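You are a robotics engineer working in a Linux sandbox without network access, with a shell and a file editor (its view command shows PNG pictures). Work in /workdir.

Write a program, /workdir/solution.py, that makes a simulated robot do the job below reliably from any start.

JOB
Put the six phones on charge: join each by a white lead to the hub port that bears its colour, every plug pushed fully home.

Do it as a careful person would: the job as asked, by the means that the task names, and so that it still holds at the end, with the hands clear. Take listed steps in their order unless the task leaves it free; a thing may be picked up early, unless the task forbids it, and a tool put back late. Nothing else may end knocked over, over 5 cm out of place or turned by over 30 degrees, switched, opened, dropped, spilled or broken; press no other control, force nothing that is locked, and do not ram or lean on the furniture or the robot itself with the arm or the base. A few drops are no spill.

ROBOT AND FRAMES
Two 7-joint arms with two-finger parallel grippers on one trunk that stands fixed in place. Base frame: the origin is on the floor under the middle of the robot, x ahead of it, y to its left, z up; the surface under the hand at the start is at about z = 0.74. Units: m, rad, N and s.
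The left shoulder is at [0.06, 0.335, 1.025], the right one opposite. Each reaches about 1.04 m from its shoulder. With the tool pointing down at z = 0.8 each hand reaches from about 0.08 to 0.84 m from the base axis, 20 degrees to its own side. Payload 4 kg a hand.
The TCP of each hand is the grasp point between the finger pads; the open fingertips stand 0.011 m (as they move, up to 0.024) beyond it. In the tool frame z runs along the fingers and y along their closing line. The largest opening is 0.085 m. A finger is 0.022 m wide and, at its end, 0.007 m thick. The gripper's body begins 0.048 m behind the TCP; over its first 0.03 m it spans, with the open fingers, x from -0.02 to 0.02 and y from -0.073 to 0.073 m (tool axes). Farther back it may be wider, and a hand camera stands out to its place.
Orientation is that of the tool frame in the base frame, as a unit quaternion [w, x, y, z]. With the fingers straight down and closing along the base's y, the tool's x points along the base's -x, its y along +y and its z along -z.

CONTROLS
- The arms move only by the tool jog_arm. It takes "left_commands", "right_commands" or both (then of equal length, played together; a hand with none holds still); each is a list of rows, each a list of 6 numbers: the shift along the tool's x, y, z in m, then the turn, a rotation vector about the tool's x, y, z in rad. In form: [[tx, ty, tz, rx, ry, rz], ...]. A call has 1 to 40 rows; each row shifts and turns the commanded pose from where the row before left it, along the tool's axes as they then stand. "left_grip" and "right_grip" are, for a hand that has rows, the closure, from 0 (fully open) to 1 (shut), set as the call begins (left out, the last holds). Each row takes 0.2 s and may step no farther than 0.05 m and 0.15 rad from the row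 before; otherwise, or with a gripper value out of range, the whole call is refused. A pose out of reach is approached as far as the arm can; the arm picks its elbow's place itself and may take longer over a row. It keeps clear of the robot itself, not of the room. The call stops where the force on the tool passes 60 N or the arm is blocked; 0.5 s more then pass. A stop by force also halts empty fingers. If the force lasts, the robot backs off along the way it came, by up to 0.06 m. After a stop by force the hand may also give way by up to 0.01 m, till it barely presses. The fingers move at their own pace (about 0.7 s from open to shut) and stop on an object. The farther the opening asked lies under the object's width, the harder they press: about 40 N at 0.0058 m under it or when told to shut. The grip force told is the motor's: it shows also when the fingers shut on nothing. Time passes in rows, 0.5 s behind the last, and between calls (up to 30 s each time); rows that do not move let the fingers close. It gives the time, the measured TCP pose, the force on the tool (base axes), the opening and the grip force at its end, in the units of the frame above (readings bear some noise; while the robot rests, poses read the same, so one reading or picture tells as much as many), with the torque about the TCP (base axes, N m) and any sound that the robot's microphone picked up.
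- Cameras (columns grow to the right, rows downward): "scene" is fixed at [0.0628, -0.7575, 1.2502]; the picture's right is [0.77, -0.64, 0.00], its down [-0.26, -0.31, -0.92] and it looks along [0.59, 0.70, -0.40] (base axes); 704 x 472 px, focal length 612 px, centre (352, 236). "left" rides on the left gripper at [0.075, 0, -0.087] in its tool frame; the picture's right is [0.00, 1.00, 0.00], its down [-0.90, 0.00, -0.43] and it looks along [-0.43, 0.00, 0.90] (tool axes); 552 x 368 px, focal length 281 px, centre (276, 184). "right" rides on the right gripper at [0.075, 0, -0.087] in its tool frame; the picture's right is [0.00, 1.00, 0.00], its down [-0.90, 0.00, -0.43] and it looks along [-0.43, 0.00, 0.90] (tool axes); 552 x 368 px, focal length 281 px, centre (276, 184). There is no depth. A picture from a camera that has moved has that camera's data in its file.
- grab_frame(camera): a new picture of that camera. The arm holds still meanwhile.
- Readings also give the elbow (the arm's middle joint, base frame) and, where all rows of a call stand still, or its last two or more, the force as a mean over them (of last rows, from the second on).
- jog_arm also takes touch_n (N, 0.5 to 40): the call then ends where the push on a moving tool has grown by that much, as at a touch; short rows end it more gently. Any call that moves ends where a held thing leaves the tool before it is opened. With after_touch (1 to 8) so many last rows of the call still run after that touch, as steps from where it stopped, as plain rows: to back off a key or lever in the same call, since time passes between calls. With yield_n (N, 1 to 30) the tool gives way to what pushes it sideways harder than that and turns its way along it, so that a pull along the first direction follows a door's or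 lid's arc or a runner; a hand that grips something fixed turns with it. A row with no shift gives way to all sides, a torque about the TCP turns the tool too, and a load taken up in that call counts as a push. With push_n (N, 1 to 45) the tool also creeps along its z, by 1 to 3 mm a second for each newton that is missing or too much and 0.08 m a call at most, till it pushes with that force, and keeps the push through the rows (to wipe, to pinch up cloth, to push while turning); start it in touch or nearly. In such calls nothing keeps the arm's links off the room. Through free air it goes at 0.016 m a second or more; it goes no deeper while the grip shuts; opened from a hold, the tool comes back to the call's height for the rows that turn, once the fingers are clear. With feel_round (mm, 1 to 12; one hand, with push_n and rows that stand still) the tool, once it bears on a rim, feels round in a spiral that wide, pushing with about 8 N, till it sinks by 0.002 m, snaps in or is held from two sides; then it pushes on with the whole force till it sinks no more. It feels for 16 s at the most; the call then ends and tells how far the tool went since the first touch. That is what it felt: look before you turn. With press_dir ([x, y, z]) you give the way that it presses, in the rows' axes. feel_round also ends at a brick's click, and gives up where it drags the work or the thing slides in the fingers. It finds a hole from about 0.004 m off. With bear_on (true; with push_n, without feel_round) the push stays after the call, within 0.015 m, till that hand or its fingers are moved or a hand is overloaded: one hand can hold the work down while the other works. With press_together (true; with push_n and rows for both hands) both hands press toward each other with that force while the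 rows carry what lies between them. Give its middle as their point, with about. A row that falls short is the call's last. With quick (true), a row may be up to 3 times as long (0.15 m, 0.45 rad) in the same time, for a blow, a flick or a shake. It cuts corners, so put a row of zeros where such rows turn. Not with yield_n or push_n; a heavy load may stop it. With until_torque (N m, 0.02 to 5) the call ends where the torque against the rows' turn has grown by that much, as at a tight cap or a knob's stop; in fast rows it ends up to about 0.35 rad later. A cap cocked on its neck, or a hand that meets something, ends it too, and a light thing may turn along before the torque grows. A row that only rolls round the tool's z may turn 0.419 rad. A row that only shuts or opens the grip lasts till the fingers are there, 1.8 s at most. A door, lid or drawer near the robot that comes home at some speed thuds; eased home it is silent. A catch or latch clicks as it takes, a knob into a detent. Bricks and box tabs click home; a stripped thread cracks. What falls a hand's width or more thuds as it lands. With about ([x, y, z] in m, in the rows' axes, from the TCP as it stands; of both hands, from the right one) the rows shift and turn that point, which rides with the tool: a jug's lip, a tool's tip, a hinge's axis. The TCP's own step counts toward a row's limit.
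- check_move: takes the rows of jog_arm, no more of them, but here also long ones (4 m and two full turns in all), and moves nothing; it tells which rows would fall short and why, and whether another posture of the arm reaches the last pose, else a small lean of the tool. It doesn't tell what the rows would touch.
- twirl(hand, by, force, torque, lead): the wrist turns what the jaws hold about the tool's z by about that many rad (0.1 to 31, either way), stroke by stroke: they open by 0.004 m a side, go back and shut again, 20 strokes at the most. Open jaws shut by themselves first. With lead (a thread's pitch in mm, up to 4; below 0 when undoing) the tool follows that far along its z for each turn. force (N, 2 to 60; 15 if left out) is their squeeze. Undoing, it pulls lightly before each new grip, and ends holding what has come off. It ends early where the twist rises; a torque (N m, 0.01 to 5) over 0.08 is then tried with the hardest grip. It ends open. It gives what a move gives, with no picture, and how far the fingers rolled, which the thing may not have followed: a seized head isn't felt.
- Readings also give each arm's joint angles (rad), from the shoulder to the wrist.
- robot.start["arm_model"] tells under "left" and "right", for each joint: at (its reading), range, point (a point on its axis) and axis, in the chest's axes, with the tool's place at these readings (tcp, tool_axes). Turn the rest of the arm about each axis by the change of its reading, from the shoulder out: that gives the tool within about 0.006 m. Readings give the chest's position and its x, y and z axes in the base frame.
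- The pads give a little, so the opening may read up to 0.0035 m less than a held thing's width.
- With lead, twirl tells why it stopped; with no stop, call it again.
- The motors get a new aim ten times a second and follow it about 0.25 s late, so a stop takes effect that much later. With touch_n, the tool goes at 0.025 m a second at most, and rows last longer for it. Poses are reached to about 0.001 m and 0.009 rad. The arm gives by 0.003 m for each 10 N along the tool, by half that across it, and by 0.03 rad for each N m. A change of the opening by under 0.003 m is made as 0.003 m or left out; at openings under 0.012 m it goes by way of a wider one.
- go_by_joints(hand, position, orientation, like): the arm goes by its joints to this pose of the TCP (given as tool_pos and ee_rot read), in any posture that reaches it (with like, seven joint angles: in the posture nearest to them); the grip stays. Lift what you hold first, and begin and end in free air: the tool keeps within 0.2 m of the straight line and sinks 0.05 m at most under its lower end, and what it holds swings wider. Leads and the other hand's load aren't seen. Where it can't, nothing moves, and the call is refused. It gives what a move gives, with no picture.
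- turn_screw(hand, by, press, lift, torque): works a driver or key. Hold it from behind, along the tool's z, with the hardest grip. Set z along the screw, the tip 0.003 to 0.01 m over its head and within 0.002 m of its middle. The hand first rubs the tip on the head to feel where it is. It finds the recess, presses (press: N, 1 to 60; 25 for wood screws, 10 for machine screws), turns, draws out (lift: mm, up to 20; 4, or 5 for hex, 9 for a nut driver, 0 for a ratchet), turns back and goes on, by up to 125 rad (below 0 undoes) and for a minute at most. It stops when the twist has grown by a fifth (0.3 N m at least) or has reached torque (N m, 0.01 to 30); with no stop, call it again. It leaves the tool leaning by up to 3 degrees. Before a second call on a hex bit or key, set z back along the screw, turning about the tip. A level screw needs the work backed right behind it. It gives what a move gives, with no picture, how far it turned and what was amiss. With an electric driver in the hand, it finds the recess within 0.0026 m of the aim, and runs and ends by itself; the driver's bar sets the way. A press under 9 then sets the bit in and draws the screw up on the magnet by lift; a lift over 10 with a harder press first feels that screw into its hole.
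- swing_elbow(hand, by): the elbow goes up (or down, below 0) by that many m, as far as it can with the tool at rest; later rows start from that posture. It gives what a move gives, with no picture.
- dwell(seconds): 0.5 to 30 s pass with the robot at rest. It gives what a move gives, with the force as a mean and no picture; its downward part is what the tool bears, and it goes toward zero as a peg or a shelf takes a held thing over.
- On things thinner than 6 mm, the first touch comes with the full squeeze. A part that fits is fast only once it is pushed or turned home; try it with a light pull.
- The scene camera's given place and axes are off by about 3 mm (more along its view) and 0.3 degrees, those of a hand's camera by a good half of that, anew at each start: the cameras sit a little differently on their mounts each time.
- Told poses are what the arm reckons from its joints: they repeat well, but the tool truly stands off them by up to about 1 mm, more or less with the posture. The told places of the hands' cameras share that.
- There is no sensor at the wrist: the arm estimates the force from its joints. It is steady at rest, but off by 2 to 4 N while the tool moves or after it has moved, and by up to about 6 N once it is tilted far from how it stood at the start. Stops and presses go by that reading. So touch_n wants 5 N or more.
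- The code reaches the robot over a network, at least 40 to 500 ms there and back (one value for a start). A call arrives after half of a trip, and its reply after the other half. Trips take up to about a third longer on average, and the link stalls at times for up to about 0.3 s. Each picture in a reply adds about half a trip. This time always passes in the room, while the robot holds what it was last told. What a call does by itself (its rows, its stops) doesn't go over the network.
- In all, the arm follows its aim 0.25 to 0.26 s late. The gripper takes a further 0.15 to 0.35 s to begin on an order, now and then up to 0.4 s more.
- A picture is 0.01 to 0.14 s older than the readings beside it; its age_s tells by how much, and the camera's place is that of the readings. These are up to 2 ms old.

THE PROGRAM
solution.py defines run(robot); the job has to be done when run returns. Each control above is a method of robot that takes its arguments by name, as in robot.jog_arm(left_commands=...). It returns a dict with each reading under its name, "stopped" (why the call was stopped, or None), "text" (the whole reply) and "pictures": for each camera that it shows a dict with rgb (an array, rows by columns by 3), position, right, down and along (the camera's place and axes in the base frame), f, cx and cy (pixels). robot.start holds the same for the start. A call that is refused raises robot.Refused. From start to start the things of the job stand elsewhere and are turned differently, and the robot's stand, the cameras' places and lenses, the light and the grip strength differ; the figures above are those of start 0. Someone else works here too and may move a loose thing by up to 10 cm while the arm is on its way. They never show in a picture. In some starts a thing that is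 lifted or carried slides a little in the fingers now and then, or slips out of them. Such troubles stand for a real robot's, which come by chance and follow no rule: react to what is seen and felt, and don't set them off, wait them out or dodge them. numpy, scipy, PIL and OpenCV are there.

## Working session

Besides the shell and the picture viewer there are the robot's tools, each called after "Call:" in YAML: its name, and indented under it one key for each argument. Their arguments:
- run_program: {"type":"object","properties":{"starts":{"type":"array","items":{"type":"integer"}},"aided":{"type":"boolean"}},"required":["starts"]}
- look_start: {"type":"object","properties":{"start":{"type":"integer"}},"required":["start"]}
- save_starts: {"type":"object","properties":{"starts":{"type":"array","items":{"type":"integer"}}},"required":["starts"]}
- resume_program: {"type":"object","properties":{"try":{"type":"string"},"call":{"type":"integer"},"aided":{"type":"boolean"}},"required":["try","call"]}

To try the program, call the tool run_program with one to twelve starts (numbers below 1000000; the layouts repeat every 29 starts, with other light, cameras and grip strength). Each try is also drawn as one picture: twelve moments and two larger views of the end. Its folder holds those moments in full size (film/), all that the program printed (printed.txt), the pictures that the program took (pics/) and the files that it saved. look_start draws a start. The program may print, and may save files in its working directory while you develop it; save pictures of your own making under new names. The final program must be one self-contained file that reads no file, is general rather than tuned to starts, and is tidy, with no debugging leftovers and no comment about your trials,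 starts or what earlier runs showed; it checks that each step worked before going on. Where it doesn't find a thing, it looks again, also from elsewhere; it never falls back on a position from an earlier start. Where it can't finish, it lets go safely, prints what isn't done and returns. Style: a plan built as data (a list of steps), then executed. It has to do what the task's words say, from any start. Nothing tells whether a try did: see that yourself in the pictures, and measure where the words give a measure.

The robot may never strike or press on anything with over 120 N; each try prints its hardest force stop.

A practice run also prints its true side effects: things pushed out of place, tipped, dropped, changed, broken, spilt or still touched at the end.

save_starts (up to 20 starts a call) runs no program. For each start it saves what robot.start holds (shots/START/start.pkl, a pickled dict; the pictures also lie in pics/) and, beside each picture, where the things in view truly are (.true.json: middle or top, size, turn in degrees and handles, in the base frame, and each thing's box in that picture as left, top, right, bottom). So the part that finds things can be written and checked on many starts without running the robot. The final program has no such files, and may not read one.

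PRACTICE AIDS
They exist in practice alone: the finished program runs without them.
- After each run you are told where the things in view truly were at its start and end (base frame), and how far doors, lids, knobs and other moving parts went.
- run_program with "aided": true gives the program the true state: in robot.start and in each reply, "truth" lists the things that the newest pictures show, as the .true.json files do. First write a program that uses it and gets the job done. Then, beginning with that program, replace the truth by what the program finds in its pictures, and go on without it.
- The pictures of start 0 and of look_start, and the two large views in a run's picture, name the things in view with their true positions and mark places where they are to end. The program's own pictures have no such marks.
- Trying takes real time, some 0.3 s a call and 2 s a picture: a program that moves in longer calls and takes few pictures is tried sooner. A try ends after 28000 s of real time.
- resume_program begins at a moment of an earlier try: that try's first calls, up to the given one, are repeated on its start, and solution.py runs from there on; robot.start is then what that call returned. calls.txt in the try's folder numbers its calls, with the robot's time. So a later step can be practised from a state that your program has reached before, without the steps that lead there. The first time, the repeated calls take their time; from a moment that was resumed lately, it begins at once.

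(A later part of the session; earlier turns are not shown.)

```bash
cd /workdir && ls && wc -l src/*.py && ls runs | tail -8
```

```text
build.py
dev.py
ed.py
exp1.py
exp2.py
exp3.py
exp4.py
exp5.py
exp6.py
exp7.py
exp_old.py
geo.py
ins.py
kin.py
lib0.py
mkset.py
mock.py
mont.py
pics
runs
set026.pkl
shots
solution.py
src
src_old1
src_old2
src_old3
src_old4
start0
stats.py
t1.py
t10.py
t11.py
t12.py
t13.py
t14.py
t15.py
t16.py
t17.py
t18.py
t19.py
t2.py
t20.py
t21.py
t22.py
t23.py
t23b.py
t24.py
t25.py
t26.py
t27.py
t28.py
t29.py
t3.py
t30.py
t31.py
t32.py
t33.py
t34.py
t35.py
t36.py
t37.py
t38.py
t39.py
t4.py
t40.py
t41.py
t42.py
t43.py
t44.py
t45.py
t46.py
t47.py
t48.py
t49.py
t5.py
t50.py
t51.py
t52.py
t53.py
t54.py
t55.py
t56.py
t6.py
t7.py
t8.py
t9.py
up.py
v
   107 src/a_base.py
   251 src/b_arm.py
   149 src/c_view.py
   151 src/d_site.py
   310 src/e_plugs.py
   226 src/f_hand.py
   739 src/g_job.py
    81 src/h_plan.py
    78 src/z_dev.py
  2092 total
026_start29
026_start32
026_start34
026_start35
026_start41
026_start45
027_start15
028_start15
```

```bash
cd /workdir && cat src/g_job.py
```

```text
# ---------------------------------------------------------------- the job

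LEAN = 35               # of the fingers from the axis of a plug that is held for plugging in
MOST_LEAN = 42
DOWNWARD = underhand(0, 0)
PAD_CORNER = vec(PAD_HALF, 0, FINGER_END)
FRONT = -0.1            # the free strip in front of the hub
HANG_HEIGHT = 0.06      # of a hanging plug while it is taken
CARRY_HEIGHT = 0.19     # of a hanging plug while it is carried
CROSS_HEIGHT = 0.34     # of both plugs while a lead is carried over the phones
APPROACH = vec(0.02, 0, 0.085), vec(0, 0, 0.025)    # where a held plug stops on its way to a socket
HOVER = 6 * MM
PEEKS = ((0, 0, HOVER), (0, -0.025, 0.018), (0, 0, 0.04), (0, -0.04, 0.04), (0, 0.02, 0.045))
MOUTH = 1.25 * MM       # a tip that is deeper than this has entered a socket
DITHER = ((0, 0), (0, 0), (0.8, 0), (-0.8, 0), (0, 0.7), (0, -0.7), (1.6, 0), (-1.6, 0), (0, 1.6), (0, -1.6))
OVERLOOKS = ((0.2, 0.26), (0.3, 0.1), (0, 0.24))
# The room that a seated plug and the start of its cord take up over a socket.
SEATED = {LARGE: ((-0.008, -0.008, 0), (0.008, 0.008, 0.03)), SMALL: ((-0.02, -0.012, 0), (0.02, 0.04, 0.06))}


def held_at(lean):
    """A plug held for plugging in, in the tool frame: the pads' lowest corners lie just behind its front face."""
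    return Pose(PAD_CORNER + 4 * MM * turn(Y, lean) @ Z, turn(Y, lean))


def lean_of(plug):
    """The angle from the fingers to the plug that they hold."""
    return float(np.degrees(np.arctan2(plug.rot[0, 2], plug.rot[2, 2])))


def pitch_of(plug):
    """By how much the tip of a hanging plug is raised toward the plug's x."""
    return float(np.degrees(np.arctan2(plug.rot[2, 0], -plug.rot[2, 2])))


def grip_for(hand, plug, lean=LEAN):
    """The tool's pose for taking a hanging plug, clear of its cord and of the table."""
    pitch = pitch_of(plug)
    lean = min(max(lean, 32 + pitch), hand.most_lean)
    return plug * held_at(np.clip(lean, 24 + pitch, 65 + pitch)).inverse()


def fingertips_on(place, rot):
    """The pose, with these tool axes, in which the lowest edge of the shut fingers is at a place."""
    return Pose(place - rot @ vec(-np.sign(rot[2, 0]) * PAD_HALF, 0, FINGER_END), rot)


def picked_off_table(hand):
    return lean_of(hand.plug) > 50


def hanging_from(hand, rot, place):
    """The pose, with these tool axes, from which a hand lets the free plug of its lead hang at a place."""
    out = -rot @ hand.plug.rot[:, 2]
    bend = np.arccos(np.clip(-out[2], -1, 1))
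    aside = 0.036 * np.sin(bend / 2) + 0.031 * np.sin(bend)
    drop = LEAD_LENGTH + 0.022 - 0.036 * (1 - np.cos(bend / 2)) - 0.031 * (1 - np.cos(bend))
    return Pose(place - rot @ hand.plug.pos - aside * unit(out * vec(1, 1, 0) + 1e-9) + drop * Z, rot)


class Job:
    def __init__(self, robot):
        self.rig = Rig(robot)
        self.hub = self.table = None
        self.links, self.link = [], None
        self.not_leads = []     # blocks that are passed over in the search for loose plugs
        self.bare = set()       # overlooks from which no plug was seen
        self.tried = []         # places where a hand has reached for a plug
        self.drags = []         # places from which a plug was drawn away, and by what shift
        self.attempt = 0        # how often the present step has been tried before
        self.pops_checked = 0

    def facing(self, hand):
        """The heading in which a hand points across the table at the other one."""
        return bearing(self.hub.rot[:, 0]) - 90 * hand.side

    def before_robot(self, x, y, z):
        """A place over the table, with x counted from the hub and y from the middle of the robot."""
        return self.table.point([x, self.table.local(np.zeros(3))[1] + y, z])

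    def reaches_socket(self, hand, held):
        """Whether a hand reaches its next socket with a plug held at this pose."""
        mouth = Pose(self.link.holes[hand.kind], self.hub.rot @ DOWNWARD) * held.inverse()
        return len(hand.arm.postures(mouth)[0]) > 0

    def turn_to(self, link):
        self.link = link
        for hand in self.rig.hands:
            leans = (lean for lean in range(MOST_LEAN, 28, -1) if self.reaches_socket(hand, held_at(lean + 2)))
            hand.most_lean = next(leans, 28)

    def well_held(self, hand):
        """Whether a hand holds its plug so that it can push it home."""
        if hand.plug is None or hand.doubtful:
            return False
        across, _, behind = hand.plug.local(PAD_CORNER) / MM
        return (-6 < across < 8.5 and -9 < behind < -1.2 and 22 < lean_of(hand.plug) < MOST_LEAN + 2
                and self.reaches_socket(hand, hand.plug))

    # ------------------------------------------------------------ looking round

    def measure_cameras(self):
        for hand in self.rig.hands:
            hand.look()
            for x in (0.35, 0.45, 0.55):
                if hand.mount is CAMERA:
                    hand.look_down(vec(x, 0.35 * hand.side, 1.27))

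    def survey(self):
        left, right = self.rig.hands
        self.measure_cameras()
        right.go(Pose(vec(0.42, -0.36, 1.15), right.pose.rot))
        for eye in ((0.42, 0, 1.27), (0.5, -0.08, 1.22), (0.36, 0.1, 1.22)):
            rough = find_hub(left.look_down(vec(*eye) + 0.01 * self.attempt * Y))
            if rough is None:
                continue
            views = []
            for closer in ((0.03, -0.07, 0.42), (0.03, 0.07, 0.42), (0.06, 0.05, 0.35), (0.06, -0.05, 0.35)):
                views.append(left.look_down(rough.point(closer)))
                hub = len(views) > 1 and measure_hub(views, rough)
                sockets = find_sockets(views, hub) if hub else []
                links = len(sockets) == len(PORT_ROW) and read_colours(views, hub, sockets)
                if links:
                    self.hub, self.table, self.links = hub, hub.shifted(-HUB_HEIGHT * Z), links
                    self.map_obstacles()
                    return
        raise Setback("the hub and the six phones were not found")

    def map_obstacles(self):
        tops = np.array([self.table.local(link.holes[SMALL]) for link in self.links])
        low, high = tops.min(0), tops.max(0)
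        phones = [Block(self.table, (x - 0.007, y - 0.04, 0), (x + 0.007, y + 0.04, z), 0.03) for x, y, z in tops]
        hub = Block(self.table, (-0.04, -0.137, 0), (0.023, 0.137, HUB_HEIGHT), 0.03)
        rack = Block(self.table, (low[0] - 0.025, low[1] - 0.05, 0), (high[0] + 0.035, high[1] + 0.05, 0.07), 0.03)
        seated = [Block(Pose(link.holes[kind], self.hub.rot), *SEATED[kind], 0.02)
                  for link in self.links for kind in link.plugged]
        self.not_leads = [hub, *phones, *seated, Block(self.table, (-0.02, -0.153, 0), (0.005, 0.153, 0.006), 0)]
        self.rig.blocks = [TRUNK, hub, rack, *phones, *seated, Block(self.table, (-1, -1, -0.2), (1, 1, 0), 0.02),
                           Block(self.table, (0.45, -1, 0), (1, 1, 2), 0.03)]

    def pops_heard(self):
        return sum("pop" in sound for sound in self.rig.sounds)

    def look_for_empty_sockets(self):
        """After a plug was heard to come out, find out which."""
        left, right = self.rig.hands
        self.park(right)
        views = [left.look_down(self.hub.point([x, y, 0.46])) for x, y in ((0.03, -0.07), (0.06, 0), (0.03, 0.07))]
        for link in self.links:
            link.plugged = {kind for kind in link.plugged
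                            if locate_hole(views, Pose(link.holes[kind], self.hub.rot), kind, 0.005) is None}
        self.pops_checked = self.pops_heard()
        self.map_obstacles()

    def park(self, hand):
        hand.go_any([Pose(self.before_robot(x, y * hand.side, z), underhand(self.facing(hand), LEAN))
                     for y, z in ((0.3, 0.36), (0.38, 0.38), (0.45, 0.42)) for x in (0, 0.1)])

    def hands_clear(self):
        return all(abs(hand.pose.pos[1]) > 0.28 and self.table.local(hand.pose.pos)[2] > 0.3 for hand in self.rig.hands)

    def draw_back(self):
        for hand in self.rig.hands:
            self.park(hand)

    def free_cord(self):
        """Open fingers that have lost their plug, since they may have shut on its cord."""
        next(hand for hand in self.rig.hands if hand.slipped).let_hang(0.03)

    def let_go(self):
        """Lay what the hands still hold on the strip in front of the hub, and draw them back."""
        for hand in sorted((hand for hand in self.rig.hands if hand.plug), key=lambda hand: hand.pose.pos[2]):
            with contextlib.suppress(Setback):
                if not hand.other.plug:
                    self.park(hand.other)
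                    rots = underhand(self.facing(hand), LEAN), overhand(self.facing(hand), 20)
                    hand.go_any([Pose(self.table.point([FRONT, y * hand.side, 0.06]), rot)
                                 for y in (0.1, 0) for rot in rots], stray=0.08)
            with contextlib.suppress(Setback):
                hand.let_hang()
        with contextlib.suppress(Setback):
            self.draw_back()

    # ------------------------------------------------------------ picking a lead up

    def pinch_pose(self, place, heading, tilt):
        """The tool's pose for taking a lying plug by its narrow sides, fingertips on the table."""
        rot = overhand(heading, tilt)
        corner = vec(*place[:2], self.table.pos[2]) - (0.011 - tilt * 0.0002) * along(heading)
        return Pose(corner - rot @ vec(-PAD_HALF, 0, FINGER_END), rot)

    def best_tilt(self, hand, plug):
        """How awkward a lying plug is to take, and with what tilt of the fingers it is least so."""
        planner = hand.planner(alone=True, opening=0.03)
        pinches = {tilt: self.pinch_pose(plug.pos, plug.heading, tilt).shifted(2 * MM * Z) for tilt in (0, 15, 30)}
        return min((planner.effort(pinch, pinch.backed(0.08)) + tilt / 100, tilt) for tilt, pinch in pinches.items())

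    def tries_at(self, plug):
        return sum(norm(plug.pos - place) < 0.015 for place in self.tried)

    def drawbacks(self, hand, plug):
        """What speaks against taking this plug next. Outer leads go first, lest they be swept off the table."""
        outward = hand.side * self.table.local(plug.pos)[1]
        return (0.3 * min(self.best_tilt(hand, plug)[0], 7) + 3 * plug.crowding + 4 * max(0, 0.4 - outward)
                + 3 * (outward < 0) + 4.5 * (plug.score < 0.8) + 2.5 * (plug.kind is not hand.kind)
                + 1.2 * self.tries_at(plug))

    def overlook(self, hand, x, y):
        """Look down on a part of the table on a hand's side; give the plugs there, each with its drawbacks."""
        self.park(hand.other)
        hand.open_to(FULL_OPENING)
        try:
            view = hand.look_down(self.table.point([x, y * hand.side, 0.41]), 12)
        except NoWay:
            return []
        area = self.table.shifted(self.hub.rot @ vec(x - 0.04, (y - 0.03) * hand.side, 0))
        plugs = lying_plugs(view, area, 0.22, 0.27, self.not_leads)
        print('  plugs', hand.name, (x, y), *[f'{p.kind.name[0]}{self.table.local(p.pos)[:2].round(3)} {p.heading:.0f} {p.score:.2f} {p.crowding:.2f} c{self.drawbacks(hand, p):.2f};' for p in plugs])  # DEV
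        return [(self.drawbacks(hand, plug), hand, plug) for plug in plugs]

    def choose_plug(self):
        """Look for a plug on the table, on the left side first; give the hand that is to take it, and the plug."""
        best, bare = (np.inf, None, None), set(self.bare)
        for again, hand in itertools.product((False, True), self.rig.hands):
            for spot in OVERLOOKS:
                if ((hand, spot) in bare) == again and best[0] > 2.3:
                    choices = self.overlook(hand, *spot)
                    best = min([best] + choices, key=lambda choice: choice[0])
                    if all(choice[0] > 4.5 for choice in choices):
                        self.bare.add((hand, spot))
            if best[0] <= 4.5:
                break
        if best[1] is None:
            raise Setback("no loose lead was found")
        return best[1:]

    def come_down(self, hand, pose):
        """Go to a little short of a pose on the table, if need be from straight above."""
        try:
            hand.go(pose.backed(0.08), then=pose)
        except NoWay:
            above = [pose.backed(0.08).shifted(z * Z) for z in (0.14, 0.08, 0.2)]
            hand.go_by_way_of(above, pose.backed(0.08), 0.15, None, pose)

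    def look_closer(self, hand, plug):
        """A lying plug as the hand sees it from just above."""
        near = Pose(vec(*plug.pos[:2], self.table.pos[2]), np.eye(3))
        seen = [other for other in lying_plugs(hand.look(), near, 0.03, 0.03, self.not_leads)
                if other.kind is plug.kind and abs(wrap(other.heading - plug.heading)) < 25]
        if not seen:
            raise Setback("the plug is not where it was")
        return min(seen, key=lambda other: norm(other.pos - plug.pos))

    def pick_up(self):
        """Take a lead by the plug that belongs to the hand on its side, or bring such a plug within reach.

        A plug that the fingers can't get round is drawn free; a lead of which only the other plug shows is laid out."""
        hand, plug = self.choose_plug()
        tries, (effort, tilt) = self.tries_at(plug), self.best_tilt(hand, plug)
        self.tried.append(plug.pos)
        self.park(hand.other)
        if np.isinf(effort) or (tries + (plug.crowding > 0.45)) % 2:
            return self.drag_free(hand, plug)
        self.pinch(hand, plug, tilt, (4.5 if tries else 2.8) * MM)
        self.tried = [place for place in self.tried if norm(place - plug.pos) > 0.1]
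        if plug.kind is not hand.kind:
            self.lay_out(hand)

    def pinch(self, hand, plug, tilt, leeway):
        """Take a lying plug, unless something stops the fingertips more than leeway above the table."""
        gape = plug.kind.body[1] + 0.012
        hand.open_to(gape)
        pinch = self.pinch_pose(plug.pos, plug.heading, tilt)
        self.come_down(hand, pinch)
        plug = self.look_closer(hand, plug)
        pinch = self.pinch_pose(plug.pos, plug.heading, tilt)
        hand.jog(pinch.backed(0.03))
        hand.jog(pinch.shifted(9 * MM * Z))
        hand.nudge(-0.016 * Z, step=1.5 * MM, touch_n=7)
        standoff = hand.pose.pos[2] - pinch.pos[2]
        print('   pinch', hand.name, plug.kind.name, tilt, round(standoff * 1e3, 1))  # DEV
        hand.nudge(1.5 * MM * Z)
        lying = Pose(plug.pos + plug.kind.body[2] / 2 * along(plug.heading), underhand(plug.heading, 90))
        if standoff < leeway and not hand.grip(lying, plug.kind):
            print('   width', hand.opening)  # DEV
            hand.release(gape)
        hand.jog(hand.pose.backed(0.08))
        if not hand.plug:
            raise Setback("the fingers could not get round the plug")

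    def ways_out(self, hand, plug):
        """Shifts that bring a lying plug to a free place within reach, the best first."""
< truncated lines 293-452 >
...r enough in (0.68, 0.6):
            views = []
            for angle in (aside, 0):
                taker.go(self.lookout(taker, station, angle), stray=0.05, then=self.grip_at(taker, station))
                self.rig.wait(1 if views else 4)
                views.append(taker.look())
            plug, share = hanging_plug(views, station, taker.kind)
            if share > enough:
                return plug, views
            print('   again', round(share, 2))  # DEV
        return None, views

    def present(self, taker, station):
        """Have the other hand turn and shift the lead till its plug hangs handily; give it, and pictures of it."""
        def effort(plug):
            return taker.planner().effort(grip_for(taker, plug).backed(0.04), grip_for(taker, plug))

        for turns in range(4):
            plug, views = self.sight_hanging(taker, station)
            if plug is None:
                self.turn_lead(taker.other, station, station - 0.01 * Z, 70 * taker.side * (-1) ** self.attempt)
                continue
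            yaw = wrap(bearing(plug.rot[:, 1]) - 90 - self.facing(taker))
            near = (np.abs(plug.pos - station) < (0.04, 0.06, 0.03)).all()
            if abs(yaw) < 35 + 5 * turns and near and np.isfinite(effort(plug)):
                return plug, views
            best = min((-25, -10, 10, 25), key=lambda goal: abs(goal) / 25 + abs(goal - yaw) / 100
                       + effort(Pose(station, turn(Z, goal - yaw) @ plug.rot)))
            print('   presenting anew', round(yaw), best, (plug.pos - station).round(3))  # DEV
            self.turn_lead(taker.other, plug.pos, station, best - yaw)
        raise Setback("the plug was not seen to hang handily")

    def close_in(self, taker, plug):
        """Bring the open fingers round a hanging plug; give its pose then, and the share of it that shows.

        Where the plug backs away, the hand is pushing its cord and has to lean more."""
        for lean in (LEAN, MOST_LEAN):
            taker.jog(grip_for(taker, plug, lean), step=0.01)
            seen, share = follow_hanging(taker.look(), taker.kind, plug)
            self.report('near', seen, taker.kind, share)  # DEV
            backed = -plug.local(seen.pos)[0]
            if backed < 3.5 * MM:
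                break
            print('   pushed', round(backed * 1e3, 1))  # DEV
        grip = grip_for(taker, seen, lean).shifted(backed * plug.rot[:, 0] * (backed > 3.5 * MM))
        if share > 0.35 and norm(grip.pos - taker.pose.pos) > 2 * MM:
            taker.jog(grip, step=5 * MM)
        return seen, share

    def catch(self, taker, station):
        """Shut the fingers on the plug that hangs at the station; give the share of it that shows then."""
        taker.open_to(0.04)
        plug, views = self.present(taker, station)
        taker.go(grip_for(taker, plug).backed(0.04), stray=0.03, then=grip_for(taker, plug))
        plug, share = refit_hanging(views + [taker.look()], taker.kind, plug)
        self.report('near', plug, taker.kind, share)  # DEV
        if share > 0.4:
            plug, share = self.close_in(taker, plug)
        if share <= 0.35 or not taker.grip(plug, taker.kind):
            print('   width', taker.opening)  # DEV
            taker.let_hang()
            raise Setback("the fingers missed the hanging plug")
        return self.check_grip(taker, taker.look())

    def pull_taut(self, upper):
        """Raise the upper end of a lead that both hands hold till it is straight, and ease it off again."""
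        hold = upper.pose
        upper.nudge(0.13 * Z, step=4 * MM, touch_n=6)
        print('   taut', (upper.pose.pos - hold.pos).round(3), upper.force)  # DEV
        upper.jog(hold.shifted(0.015 * Z))

    def straighten(self, hand):
        """Bend the cord behind a plug that has just been caught against its kink, and pull it taut."""
        plug = hand.pose * hand.plug
        lean = np.clip(lean_of(hand.plug) + np.clip(pitch_of(plug), -30, 30), 20, 72)
        rot = underhand(bearing(plug.rot[:, 1]) - 90, lean)
        hand.go(Pose(plug.pos + 0.035 * Z - rot @ hand.plug.pos, rot), stray=0.03)
        self.pull_taut(hand.other)

    def take(self, taker, station):
        """Take the plug that hangs at the station, tip first; anew if it doesn't look as it should in the fingers."""
        for enough in (0.48, 0.42, 0, 0):
            if self.catch(taker, station) > enough and self.well_held(taker):
                return
            self.straighten(taker)
            taker.let_hang()
        raise Setback("the plug could not be taken tip first")

    def check_grip(self, hand, view):
        """Measure in a picture how a hand holds its plug; give the share of it that shows."""
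        plug, share = follow_plug(view, hand.kind, hand.pose * hand.plug, 16)
        self.report('held', plug, hand.kind, share, hand)  # DEV
        hand.plug = hand.pose.inverse() * plug
        return share

    # ------------------------------------------------------------ plugging in

    def tool_for(self, hand, hole):
        """The tool's pose with the held plug's tip just at the mouth of a hole."""
        return Pose(hole + hand.kind.tip[2] * Z, self.hub.rot @ DOWNWARD) * hand.plug.inverse()

    def feel_rim(self, hand, hole):
        """Touch the top beside a socket with the held plug; give the tool's pose there."""
        beside = self.hub.rot @ vec(0, -0.021 if hand.kind is LARGE else -0.017, 0)
        hand.jog(self.tool_for(hand, hole).shifted(beside + 7 * MM * Z), step=0.01)
        felt = hand.nudge(-0.016 * Z, step=MM, touch_n=6)["stopped"]
        touching = hand.pose
        print('   touch', ((hand.tip - hole - beside) * 1e3).round(1), hand.force, bool(felt))  # DEV
        hand.nudge((HOVER + 2 * MM) * Z, step=3 * MM)
        if not felt:
            hand.doubtful = self.attempt > 0
            raise Setback("the top beside the socket was not felt")
        return touching

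    def aim(self, hand, hole, touching):
        """Look at a socket and at the tip from just above, or from aside where a cord hides it.

        Gives the socket's place as the tip has to meet it."""
        def on_rim(place):
            sight = place - self.tool_for(hand, place).shifted(HOVER * Z).point(hand.mount)
            return place + sight * ((touching * hand.plug).point(hand.kind.tip[2] * Z)[2] - place[2]) / sight[2]

        for shift in PEEKS:
            hand.jog(self.tool_for(hand, on_rim(hole)).shifted(self.hub.rot @ shift), step=0.01)
            view = hand.look()
            self.check_grip(hand, view)
            seen = spot_hole(view, Pose(on_rim(hole), self.hub.rot), hand.kind, 0.005)
            print('   aim', None if seen is None else ((seen - on_rim(hole)) * 1e3).round(1), round(spot_hole.c, 2))  # DEV
            if seen is not None:
                return seen
        return on_rim(hole)

    def press(self, hand, hole):
        """Push the held plug down and ease off again; tell whether it snapped home, and how deep it went."""
        rest, heard, pushed, snapped = hand.force, len(self.rig.sounds), 0, False
        depth, force = hole[2] - hand.tip[2], 0
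        first_depth = depth
        while force < (12 if depth < MOUTH else 52) and pushed < 0.09 and not (snapped and force > 15):
            aside = 0.6 * (hole - hand.tip) if depth < MOUTH else 0.15 * MM * (hand.force - rest)
            down = 3 * MM if depth < MOUTH else 4 * MM
            hand.nudge(vec(*aside[:2], -down), step=2 * MM)
            pushed += down
            depth, force = hole[2] - hand.tip[2], hand.force[2] - rest[2]
            snapped = any("snap" in sound for sound in self.rig.sounds[heard:])
            print('    push', ((hand.tip - hole) * 1e3).round(1), (hand.force - rest).round())  # DEV
        hand.nudge(max(pushed + first_depth - depth - 1.5 * MM, 0) * Z, step=4 * MM)
        return snapped, depth

    def push_home(self, hand, hole):
        """Push the held plug into a hole; tell whether it went home. A tip that meets the rim is lifted off.

        Where the plug stops short deep in the hole, the fingers take it farther back and push again."""
        hand.settle(self.tool_for(hand, hole).shifted(1.5 * MM * Z))
        snapped, depth = self.press(hand, hole)
        if not snapped and depth > hand.kind.tip[2] - 3.5 * MM:
            print('   STUCK')  # DEV
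            plug = hand.pose * hand.plug
            hand.release(hand.kind.body[1] + 0.006)
            hand.nudge(3.5 * MM * Z, step=2 * MM)
            if not hand.grip(plug, hand.kind):
                raise Slipped("the plug got away at the socket")
            snapped, depth = self.press(hand, hole)
            snapped = snapped or abs(depth - hand.kind.tip[2]) < MM
        if not snapped:
            hand.nudge((depth + HOVER + 2 * MM) * Z, step=2 * MM)
        return snapped

    def plug_in(self, hand, tether):
        hole, views = self.link.holes[hand.kind], []
        for shift in APPROACH:
            mouth = self.tool_for(hand, hole)
            if norm(mouth.pos + shift - hand.pose.pos) > 3 * MM:
                hand.go(mouth.shifted(shift), stray=0.04, tether=tether, then=mouth)
            views.append(hand.look())
            self.check_grip(hand, views[-1])
        seen = locate_hole(views, Pose(hole, self.hub.rot), hand.kind, 0.008)
        print('   hole', None if seen is None else ((seen - hole) * 1e3).round(1))  # DEV
        hole, felt_with = hole if seen is None else seen, None
        for dither in DITHER:
            for _ in range(3):
                if felt_with is None or norm(hand.plug.pos - felt_with.pos) > MM:
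                    felt_with, touching = hand.plug, self.feel_rim(hand, hole)
                    hole = self.aim(hand, hole, touching)
            if self.push_home(hand, hole + self.hub.rot @ vec(*dither, 0) * MM):
                break
            hole = self.aim(hand, hole, touching)
        else:
            hand.doubtful = True
            raise Setback("the plug did not go in")
        self.link.plugged.add(hand.kind)
        self.map_obstacles()
        hand.release(hand.kind.body[1] + 0.012)
        hand.jog(hand.pose.backed(0.07))
        hand.look()  # DEV

    def raised(self, pose):
        return Pose(vec(*pose.pos[:2], self.table.pos[2] + CROSS_HEIGHT), pose.rot)

    def cross_over(self, goals):
        """Lift the lead in both hands, carry it over the things on the table, and lower it to these poses."""
        low = min(self.rig.hands, key=lambda hand: hand.pose.pos[2])
        if self.hub.local(low.pose.pos)[0] < FRONT / 2:
            self.rig.go_together({hand: self.raised(self.grip_at(hand, low.pose.pos + 0.14 * hand.side * Y))
                                  for hand in self.rig.hands})
        self.rig.go_together({hand: self.raised(goal) for hand, goal in goals.items()})
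        self.rig.go_together(goals)

    def plug_phone(self):
        left, right = self.rig.hands
        socket = self.link.holes[SMALL]
        beside = self.hub.local(socket)[1] + 0.24
        wait = left.ranked([Pose(self.hub.point([x, beside, 0.24]), self.hub.rot @ underhand(heading, LEAN))
                            for x in (0.04, 0.1) for heading in (-60, -90)], alone=True)[0]
        self.cross_over({left: wait, right: self.tool_for(right, socket).shifted(APPROACH[0])})
        self.plug_in(right, (left.pose.pos, LEAD_SPAN))

    def plug_hub(self):
        left, right = self.rig.hands
        self.park(right)
        port, tether = self.link.holes[LARGE], (self.link.holes[SMALL], 0.36)
        mouth = self.tool_for(left, port)
        above = [Pose(port + self.hub.rot @ vec(-0.01, 0, z), self.hub.rot @ underhand(heading, lean))
                 for z in (0.22, 0.18) for heading in (0, -30, -60) for lean in (LEAN, 15)]
        left.go_by_way_of(above, mouth.shifted(APPROACH[0]), 0.05, tether, mouth)
        self.plug_in(left, tether)
        left.go_any([left.pose.shifted(vec(0, y, z)) for y in (0, 0.06) for z in (0.16, 0.1)], stray=0.04)

    # ------------------------------------------------------------ taking a lead back

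    def hold_phone_down(self):
        """Press the phone into its rack with the left fingertips, beside its plug."""
        hand = self.rig.left
        hand.open_to(0)
        top = self.link.holes[SMALL] + 0.03 * self.hub.rot[:, 1]
        presses = [fingertips_on(top + 0.01 * Z, axes(self.facing(hand), lean))
                   for axes, lean in ((overhand, 30), (underhand, 30), (overhand, 40), (overhand, 50))]
        presses = [press for press in presses if len(hand.arm.postures(press.shifted(-0.02 * Z))[0])] or presses
        hand.go_any([press.backed(0.08) for press in presses])
        hand.jog(hand.pose.backed(-0.08), step=0.01)
        hand.nudge(-0.016 * Z, step=1.5 * MM, touch_n=8)
        hand.bear_down(35)
        if hand.force[2] < 20 or abs(hand.pose.pos[2] - fingertips_on(top, hand.pose.rot).pos[2]) > 6 * MM:
            raise Setback("the fingers don't bear on the top of the phone")

    def pull_out(self, hand, plug, kind, grip):
        """Take a seated plug and pull it out of its socket."""
        hand.jog(grip, step=0.01)
        if not hand.grip(plug, kind):
            raise Setback("the fingers missed the seated plug")
        pops = self.pops_heard()
        for _ in range(8):
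            hand.nudge(8 * MM * Z, step=2 * MM)
            if self.pops_heard() > pops:
                hand.doubtful = True
                self.link.plugged.clear()
                self.map_obstacles()
                return hand.nudge(0.02 * Z)
            if hand.force[2] < -48 or hand.pose.pos[2] > grip.pos[2] + 0.015:
                break
        hand.jog(grip, step=2 * MM)
        hand.release(kind.body[1] + 0.014)
        raise Setback("the plug did not come out")

    def unplug(self):
        """Pull out the one plug of a lead whose other plug can't be put in, so as to begin with it anew.

        The hub is screwed down. A phone has to be held, and its plug is taken by its flat faces to leave room."""
        left, right = self.rig.hands
        if left.plug:
            left.let_hang(0.03)
        self.draw_back()
        if LARGE in self.link.plugged:
            hand, kind, plug = left, LARGE, Pose(self.link.holes[LARGE], self.hub.rot @ DOWNWARD)
            grip = plug * held_at(min(LEAN, left.most_lean)).inverse()
        else:
            hand, kind, plug = right, SMALL_FLAT, Pose(self.link.holes[SMALL], underhand(self.facing(right), 0))
            grip = plug.shifted(-6 * MM * self.hub.rot[:, 1]) * held_at(MOST_LEAN).inverse()
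        hand.open_to(kind.body[1] + 0.014)
        hand.go(grip.backed(0.08), then=grip)
        try:
            if hand is right:
                self.hold_phone_down()
            self.pull_out(hand, plug, kind, grip)
        finally:
            if hand is right:
                left.jog(left.pose.backed(0.08))
            if not hand.plug:
                hand.let_hang(kind.body[1] + 0.014)
```

```bash
cd /workdir && sed -n 290,455p src/g_job.py
```

```text
    def ways_out(self, hand, plug):
        """Shifts that bring a lying plug to a free place within reach, the best first."""
        sheet = Sheet(Pose(plug.pos, np.eye(3)), 0.16, 0.16, 2 * MM)
        white = plug.view.flatten(sheet, np.clip(whiteness(plug.view, self.not_leads) / 0.3, 0, 1))
        dark = plug.view.flatten(sheet, darkness(plug.view))
        clutter, barrier = sheet.mean(white + dark, (0.05, 0.05)), sheet.mean(dark, (0.006, 0.006))
        in_vain = [unit(way) for place, way in self.drags if norm(plug.pos - place) < 0.025]

        def drawbacks(way):
            x, y, _ = self.table.local(plug.pos + way)
            if not (FRONT < x < 0.33 and abs(y) < 0.38):
                return np.inf
            path = tuple((sheet.middle + np.linspace(0, way[:2], 31)[1:] / sheet.step).astype(int).T)
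            effort = self.best_tilt(hand, replace(plug, pos=plug.pos + way))[0]
            return (0.3 * effort + 10 * clutter[path][-1] + 5 * clutter[path].mean() + 4 * barrier[path].max()
                    + 5 * norm(way) - 0.2 * unit(way) @ along(plug.heading)
                    + 3 * sum(unit(way) @ other > 0.6 for other in in_vain))

        ways = [length * along(heading) for length in (0.04, 0.08, 0.12) for heading in range(0, 360, 45)]
        costs = [drawbacks(way) for way in ways]
        return [ways[k] for k in np.argsort(costs) if np.isfinite(costs[k])]

    def drag_free(self, hand, plug):
        """Draw a lying plug to a better place, with the shut fingertips on its top."""
        hand.open_to(0)
        top = vec(*plug.pos[:2], self.table.pos[2] + plug.kind.body[0])
        presses = hand.ranked([fingertips_on(top, overhand(self.facing(hand) + aside * hand.side, lean))
                               for lean in (25, 5, -20) for aside in (0, 30, 60, 90, -30)])
        planner = hand.planner()
        for way, press in itertools.product(self.ways_out(hand, plug)[:6], presses[:8]):
            if np.isfinite(planner.effort(press.backed(0.08), *(press.shifted(share * way) for share in (0, 0.5, 1)))):
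                with contextlib.suppress(NoWay):
                    self.come_down(hand, press)
                    break
        else:
            raise Setback("there is no room to draw the plug free")
        press = press.shifted((self.look_closer(hand, plug).pos - plug.pos) * (1, 1, 0))
        hand.jog(press.shifted(8 * MM * Z))
        hand.nudge(-0.016 * Z, step=1.5 * MM, touch_n=6)
        print('   drag', hand.name, plug.kind.name, way.round(2), round((hand.pose.pos - press.pos)[2] * 1e3, 1))  # DEV
        hand.nudge(-2.5 * MM * Z)
        self.drags.append((plug.pos, way))
        hand.nudge(way, step=4 * MM, touch_n=15)
        hand.jog(hand.pose.backed(0.08))
        self.bare.clear()

    def carry(self, hand, spots, rots):
        """Let the free plug of a hanging lead hover over one of these spots, as high as need be or as it goes."""
        hand.go_first([pose for height in (CARRY_HEIGHT, 0.12, HANG_HEIGHT) for pose in hand.ranked(
            [hanging_from(hand, rot, self.table.point([x, y, height])) for x, y in spots for rot in rots])], stray=0.06)

    def lifting_axes(self, hand):
        """Tool axes with which a hand can hold its plug high over the table."""
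        if picked_off_table(hand):
            return [overhand(-hand.side * heading, lean) for lean in (70, 85, 50) for heading in (45, 20, 0)]
        return [underhand(self.facing(hand) + aside * hand.side, lean)
                for lean in (LEAN, 55, 75) for aside in (0, 30, 60)]

    def lift_lead(self, hand):
        """Raise a held plug till the lead hangs free; off the table, midway between the phones and the table's side."""
        x, y, z = self.table.local(hand.pose.pos)
        if picked_off_table(hand):
            if x > FRONT / 2 or abs(y) > 0.2:
                x, y = np.clip(x, 0.03, 0.15), np.sign(y) * np.clip(abs(y), 0.24, 0.3)
            if z < 0.15:
                hand.go_any([Pose(self.table.point([x, y, 0.16]), overhand(-hand.side * heading, lean))
                             for lean in (20, 5) for heading in (20, 0, 45)], stray=0.08)
        self.carry(hand, [(x - back, y) for back in (0, 0.08, -0.08)], self.lifting_axes(hand))

    def lay_out(self, hand):
        """Lay the lead that one hand holds down beside the phones, straight, and let go of it."""
        self.lift_lead(hand)
        heading, y = bearing(self.hub.rot[:, 0]), 0.3 * hand.side
        hand.go_any([hanging_from(hand, overhand(heading, lean), self.table.point([x, y, 0.02]))
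                     for x in (-0.04, 0.02) for lean in (70, 50, 85)], stray=0.06)
        hand.go_any([Pose(self.table.point([0.14, y, 0.27]), overhand(heading, lean)) for lean in (45, 25)], stray=0.06)
        hand.go_any([self.pinch_pose(self.table.point([x, y, 0]), heading, tilt).shifted(0.02 * Z)
                     for x in (0.27, 0.2) for tilt in (15, 30)], stray=0.06)
        hand.let_hang()
        self.bare.clear()

    # ------------------------------------------------------------ taking a hanging plug

    def grip_at(self, taker, place):
        return Pose(place, underhand(self.facing(taker), 0)) * held_at(LEAN).inverse()

    def lookout(self, taker, place, aside):
        """A pose from which the camera sees a hanging plug against the table."""
        heading = self.facing(taker) + aside * taker.side
        rot = underhand(heading, 25)
        return Pose(place + 0.17 * (Z - along(heading)) - rot @ CAMERA, rot)

    def station_for(self, taker):
        """A free place in front of the hub where this hand can take a hanging plug; another at each attempt."""
        planner = taker.planner(alone=True, opening=0.04)

        def effort(place):
            grip = self.grip_at(taker, place)
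            aside = min(planner.effort(self.lookout(taker, place, angle)) + (angle < 0) for angle in (35, -35))
            return planner.effort(grip, self.lookout(taker, place, 0)) + aside + 3 * abs(place[1])

        places = sorted((self.before_robot(FRONT, y, HANG_HEIGHT) for y in np.arange(-0.16, 0.17, 0.04)), key=effort)
        return places[self.attempt % 4]

    def holding_pose(self, holder, place):
        rot = overhand(self.facing(holder), 70) if picked_off_table(holder) else underhand(self.facing(holder), 5)
        return hanging_from(holder, rot, place)

    def hand_over(self):
        """Let the lead hang from the hand that holds it, and take its free plug with the other.

        Where that fails again and again, the plug may be caught among the phones and is lifted out from above."""
        holder = next(hand for hand in self.rig.hands if hand.plug)
        station = self.station_for(holder.other)
        hold = self.holding_pose(holder, station)
        self.park(holder.other)
        if self.attempt % 3 == 2:
            self.carry(holder, [(x, y * holder.side) for x in (0.11, 0.07) for y in (0, 0.06)], self.lifting_axes(holder))
        elif norm(holder.pose.pos - hold.pos) > 0.13:
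            self.lift_lead(holder)
        x, y, _ = self.table.local(holder.pose.pos)
        if x > 0:
            y = np.sign(y) * 0.22 if abs(y) > 0.16 else y
            self.carry(holder, [(x, y) for x in (FRONT, -0.05, 0)], (hold.rot, holder.pose.rot))
        if norm(holder.pose.pos - hold.pos) > 0.13:
            self.carry(holder, [self.table.local(station)[:2]], [hold.rot])
        holder.go(hold, stray=0.03)
        self.take(holder.other, station)

    def grip_anew(self):
        """Let the plug that is not well held hang from the other hand, and take it again."""
        first = min(self.rig.hands, key=lambda hand: (self.well_held(hand), hand.pose.pos[2]))
        second, station = first.other, self.station_for(first)
        rolled = first.pose.pos[2] > second.pose.pos[2] + 0.3 and picked_off_table(first)
        if max(self.table.local(hand.pose.pos)[0] for hand in self.rig.hands) > 0.02:
            self.rig.go_together({hand: self.raised(hand.pose) for hand in self.rig.hands})
            self.rig.go_together({hand: self.raised(self.grip_at(hand, station + 0.14 * hand.side * Y))
                                  for hand in self.rig.hands})
        elif rolled:
            rot = underhand(self.facing(first), np.clip(lean_of(first.plug) - 55, 5, LEAN))
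            first.go(Pose(second.pose.pos + vec(0, 0.22 * first.side, 0.2), rot), stray=0.08,
                     tether=(second.pose.pos, 0.42))
        rot = underhand(self.facing(first), LEAN)
        self.rig.go_together({second: self.holding_pose(second, station),
                              first: Pose(station + 0.03 * Z - rot @ first.plug.pos, rot)}, span=0.41)
        if not picked_off_table(first):
            self.pull_taut(second)
        first.let_hang()
        if rolled:
            self.turn_lead(second, station, station, 40 * first.side)
        self.take(first, station)

    def turn_lead(self, holder, place, station, degrees):
        """Turn the plug that hangs at a place, as far as the arm can, and bring it to the station."""
        holder.go_first([holder.pose.turned(turn(Z, share * degrees), place).shifted(station - place)
                         for share in (1, 0.8, 0.6, 0.4, 0)], stray=0.04)

    def sight_hanging(self, taker, station):
        """Look at a hanging plug from two sides; again if the pictures don't agree, as it may still have swung."""
        planner = taker.planner()
        aside = min((35, -35), key=lambda angle: planner.effort(self.lookout(taker, station, angle)) + (angle < 0))
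        for enough in (0.68, 0.6):
            views = []
            for angle in (aside, 0):
                taker.go(self.lookout(taker, station, angle), stray=0.05, then=self.grip_at(taker, station))
```

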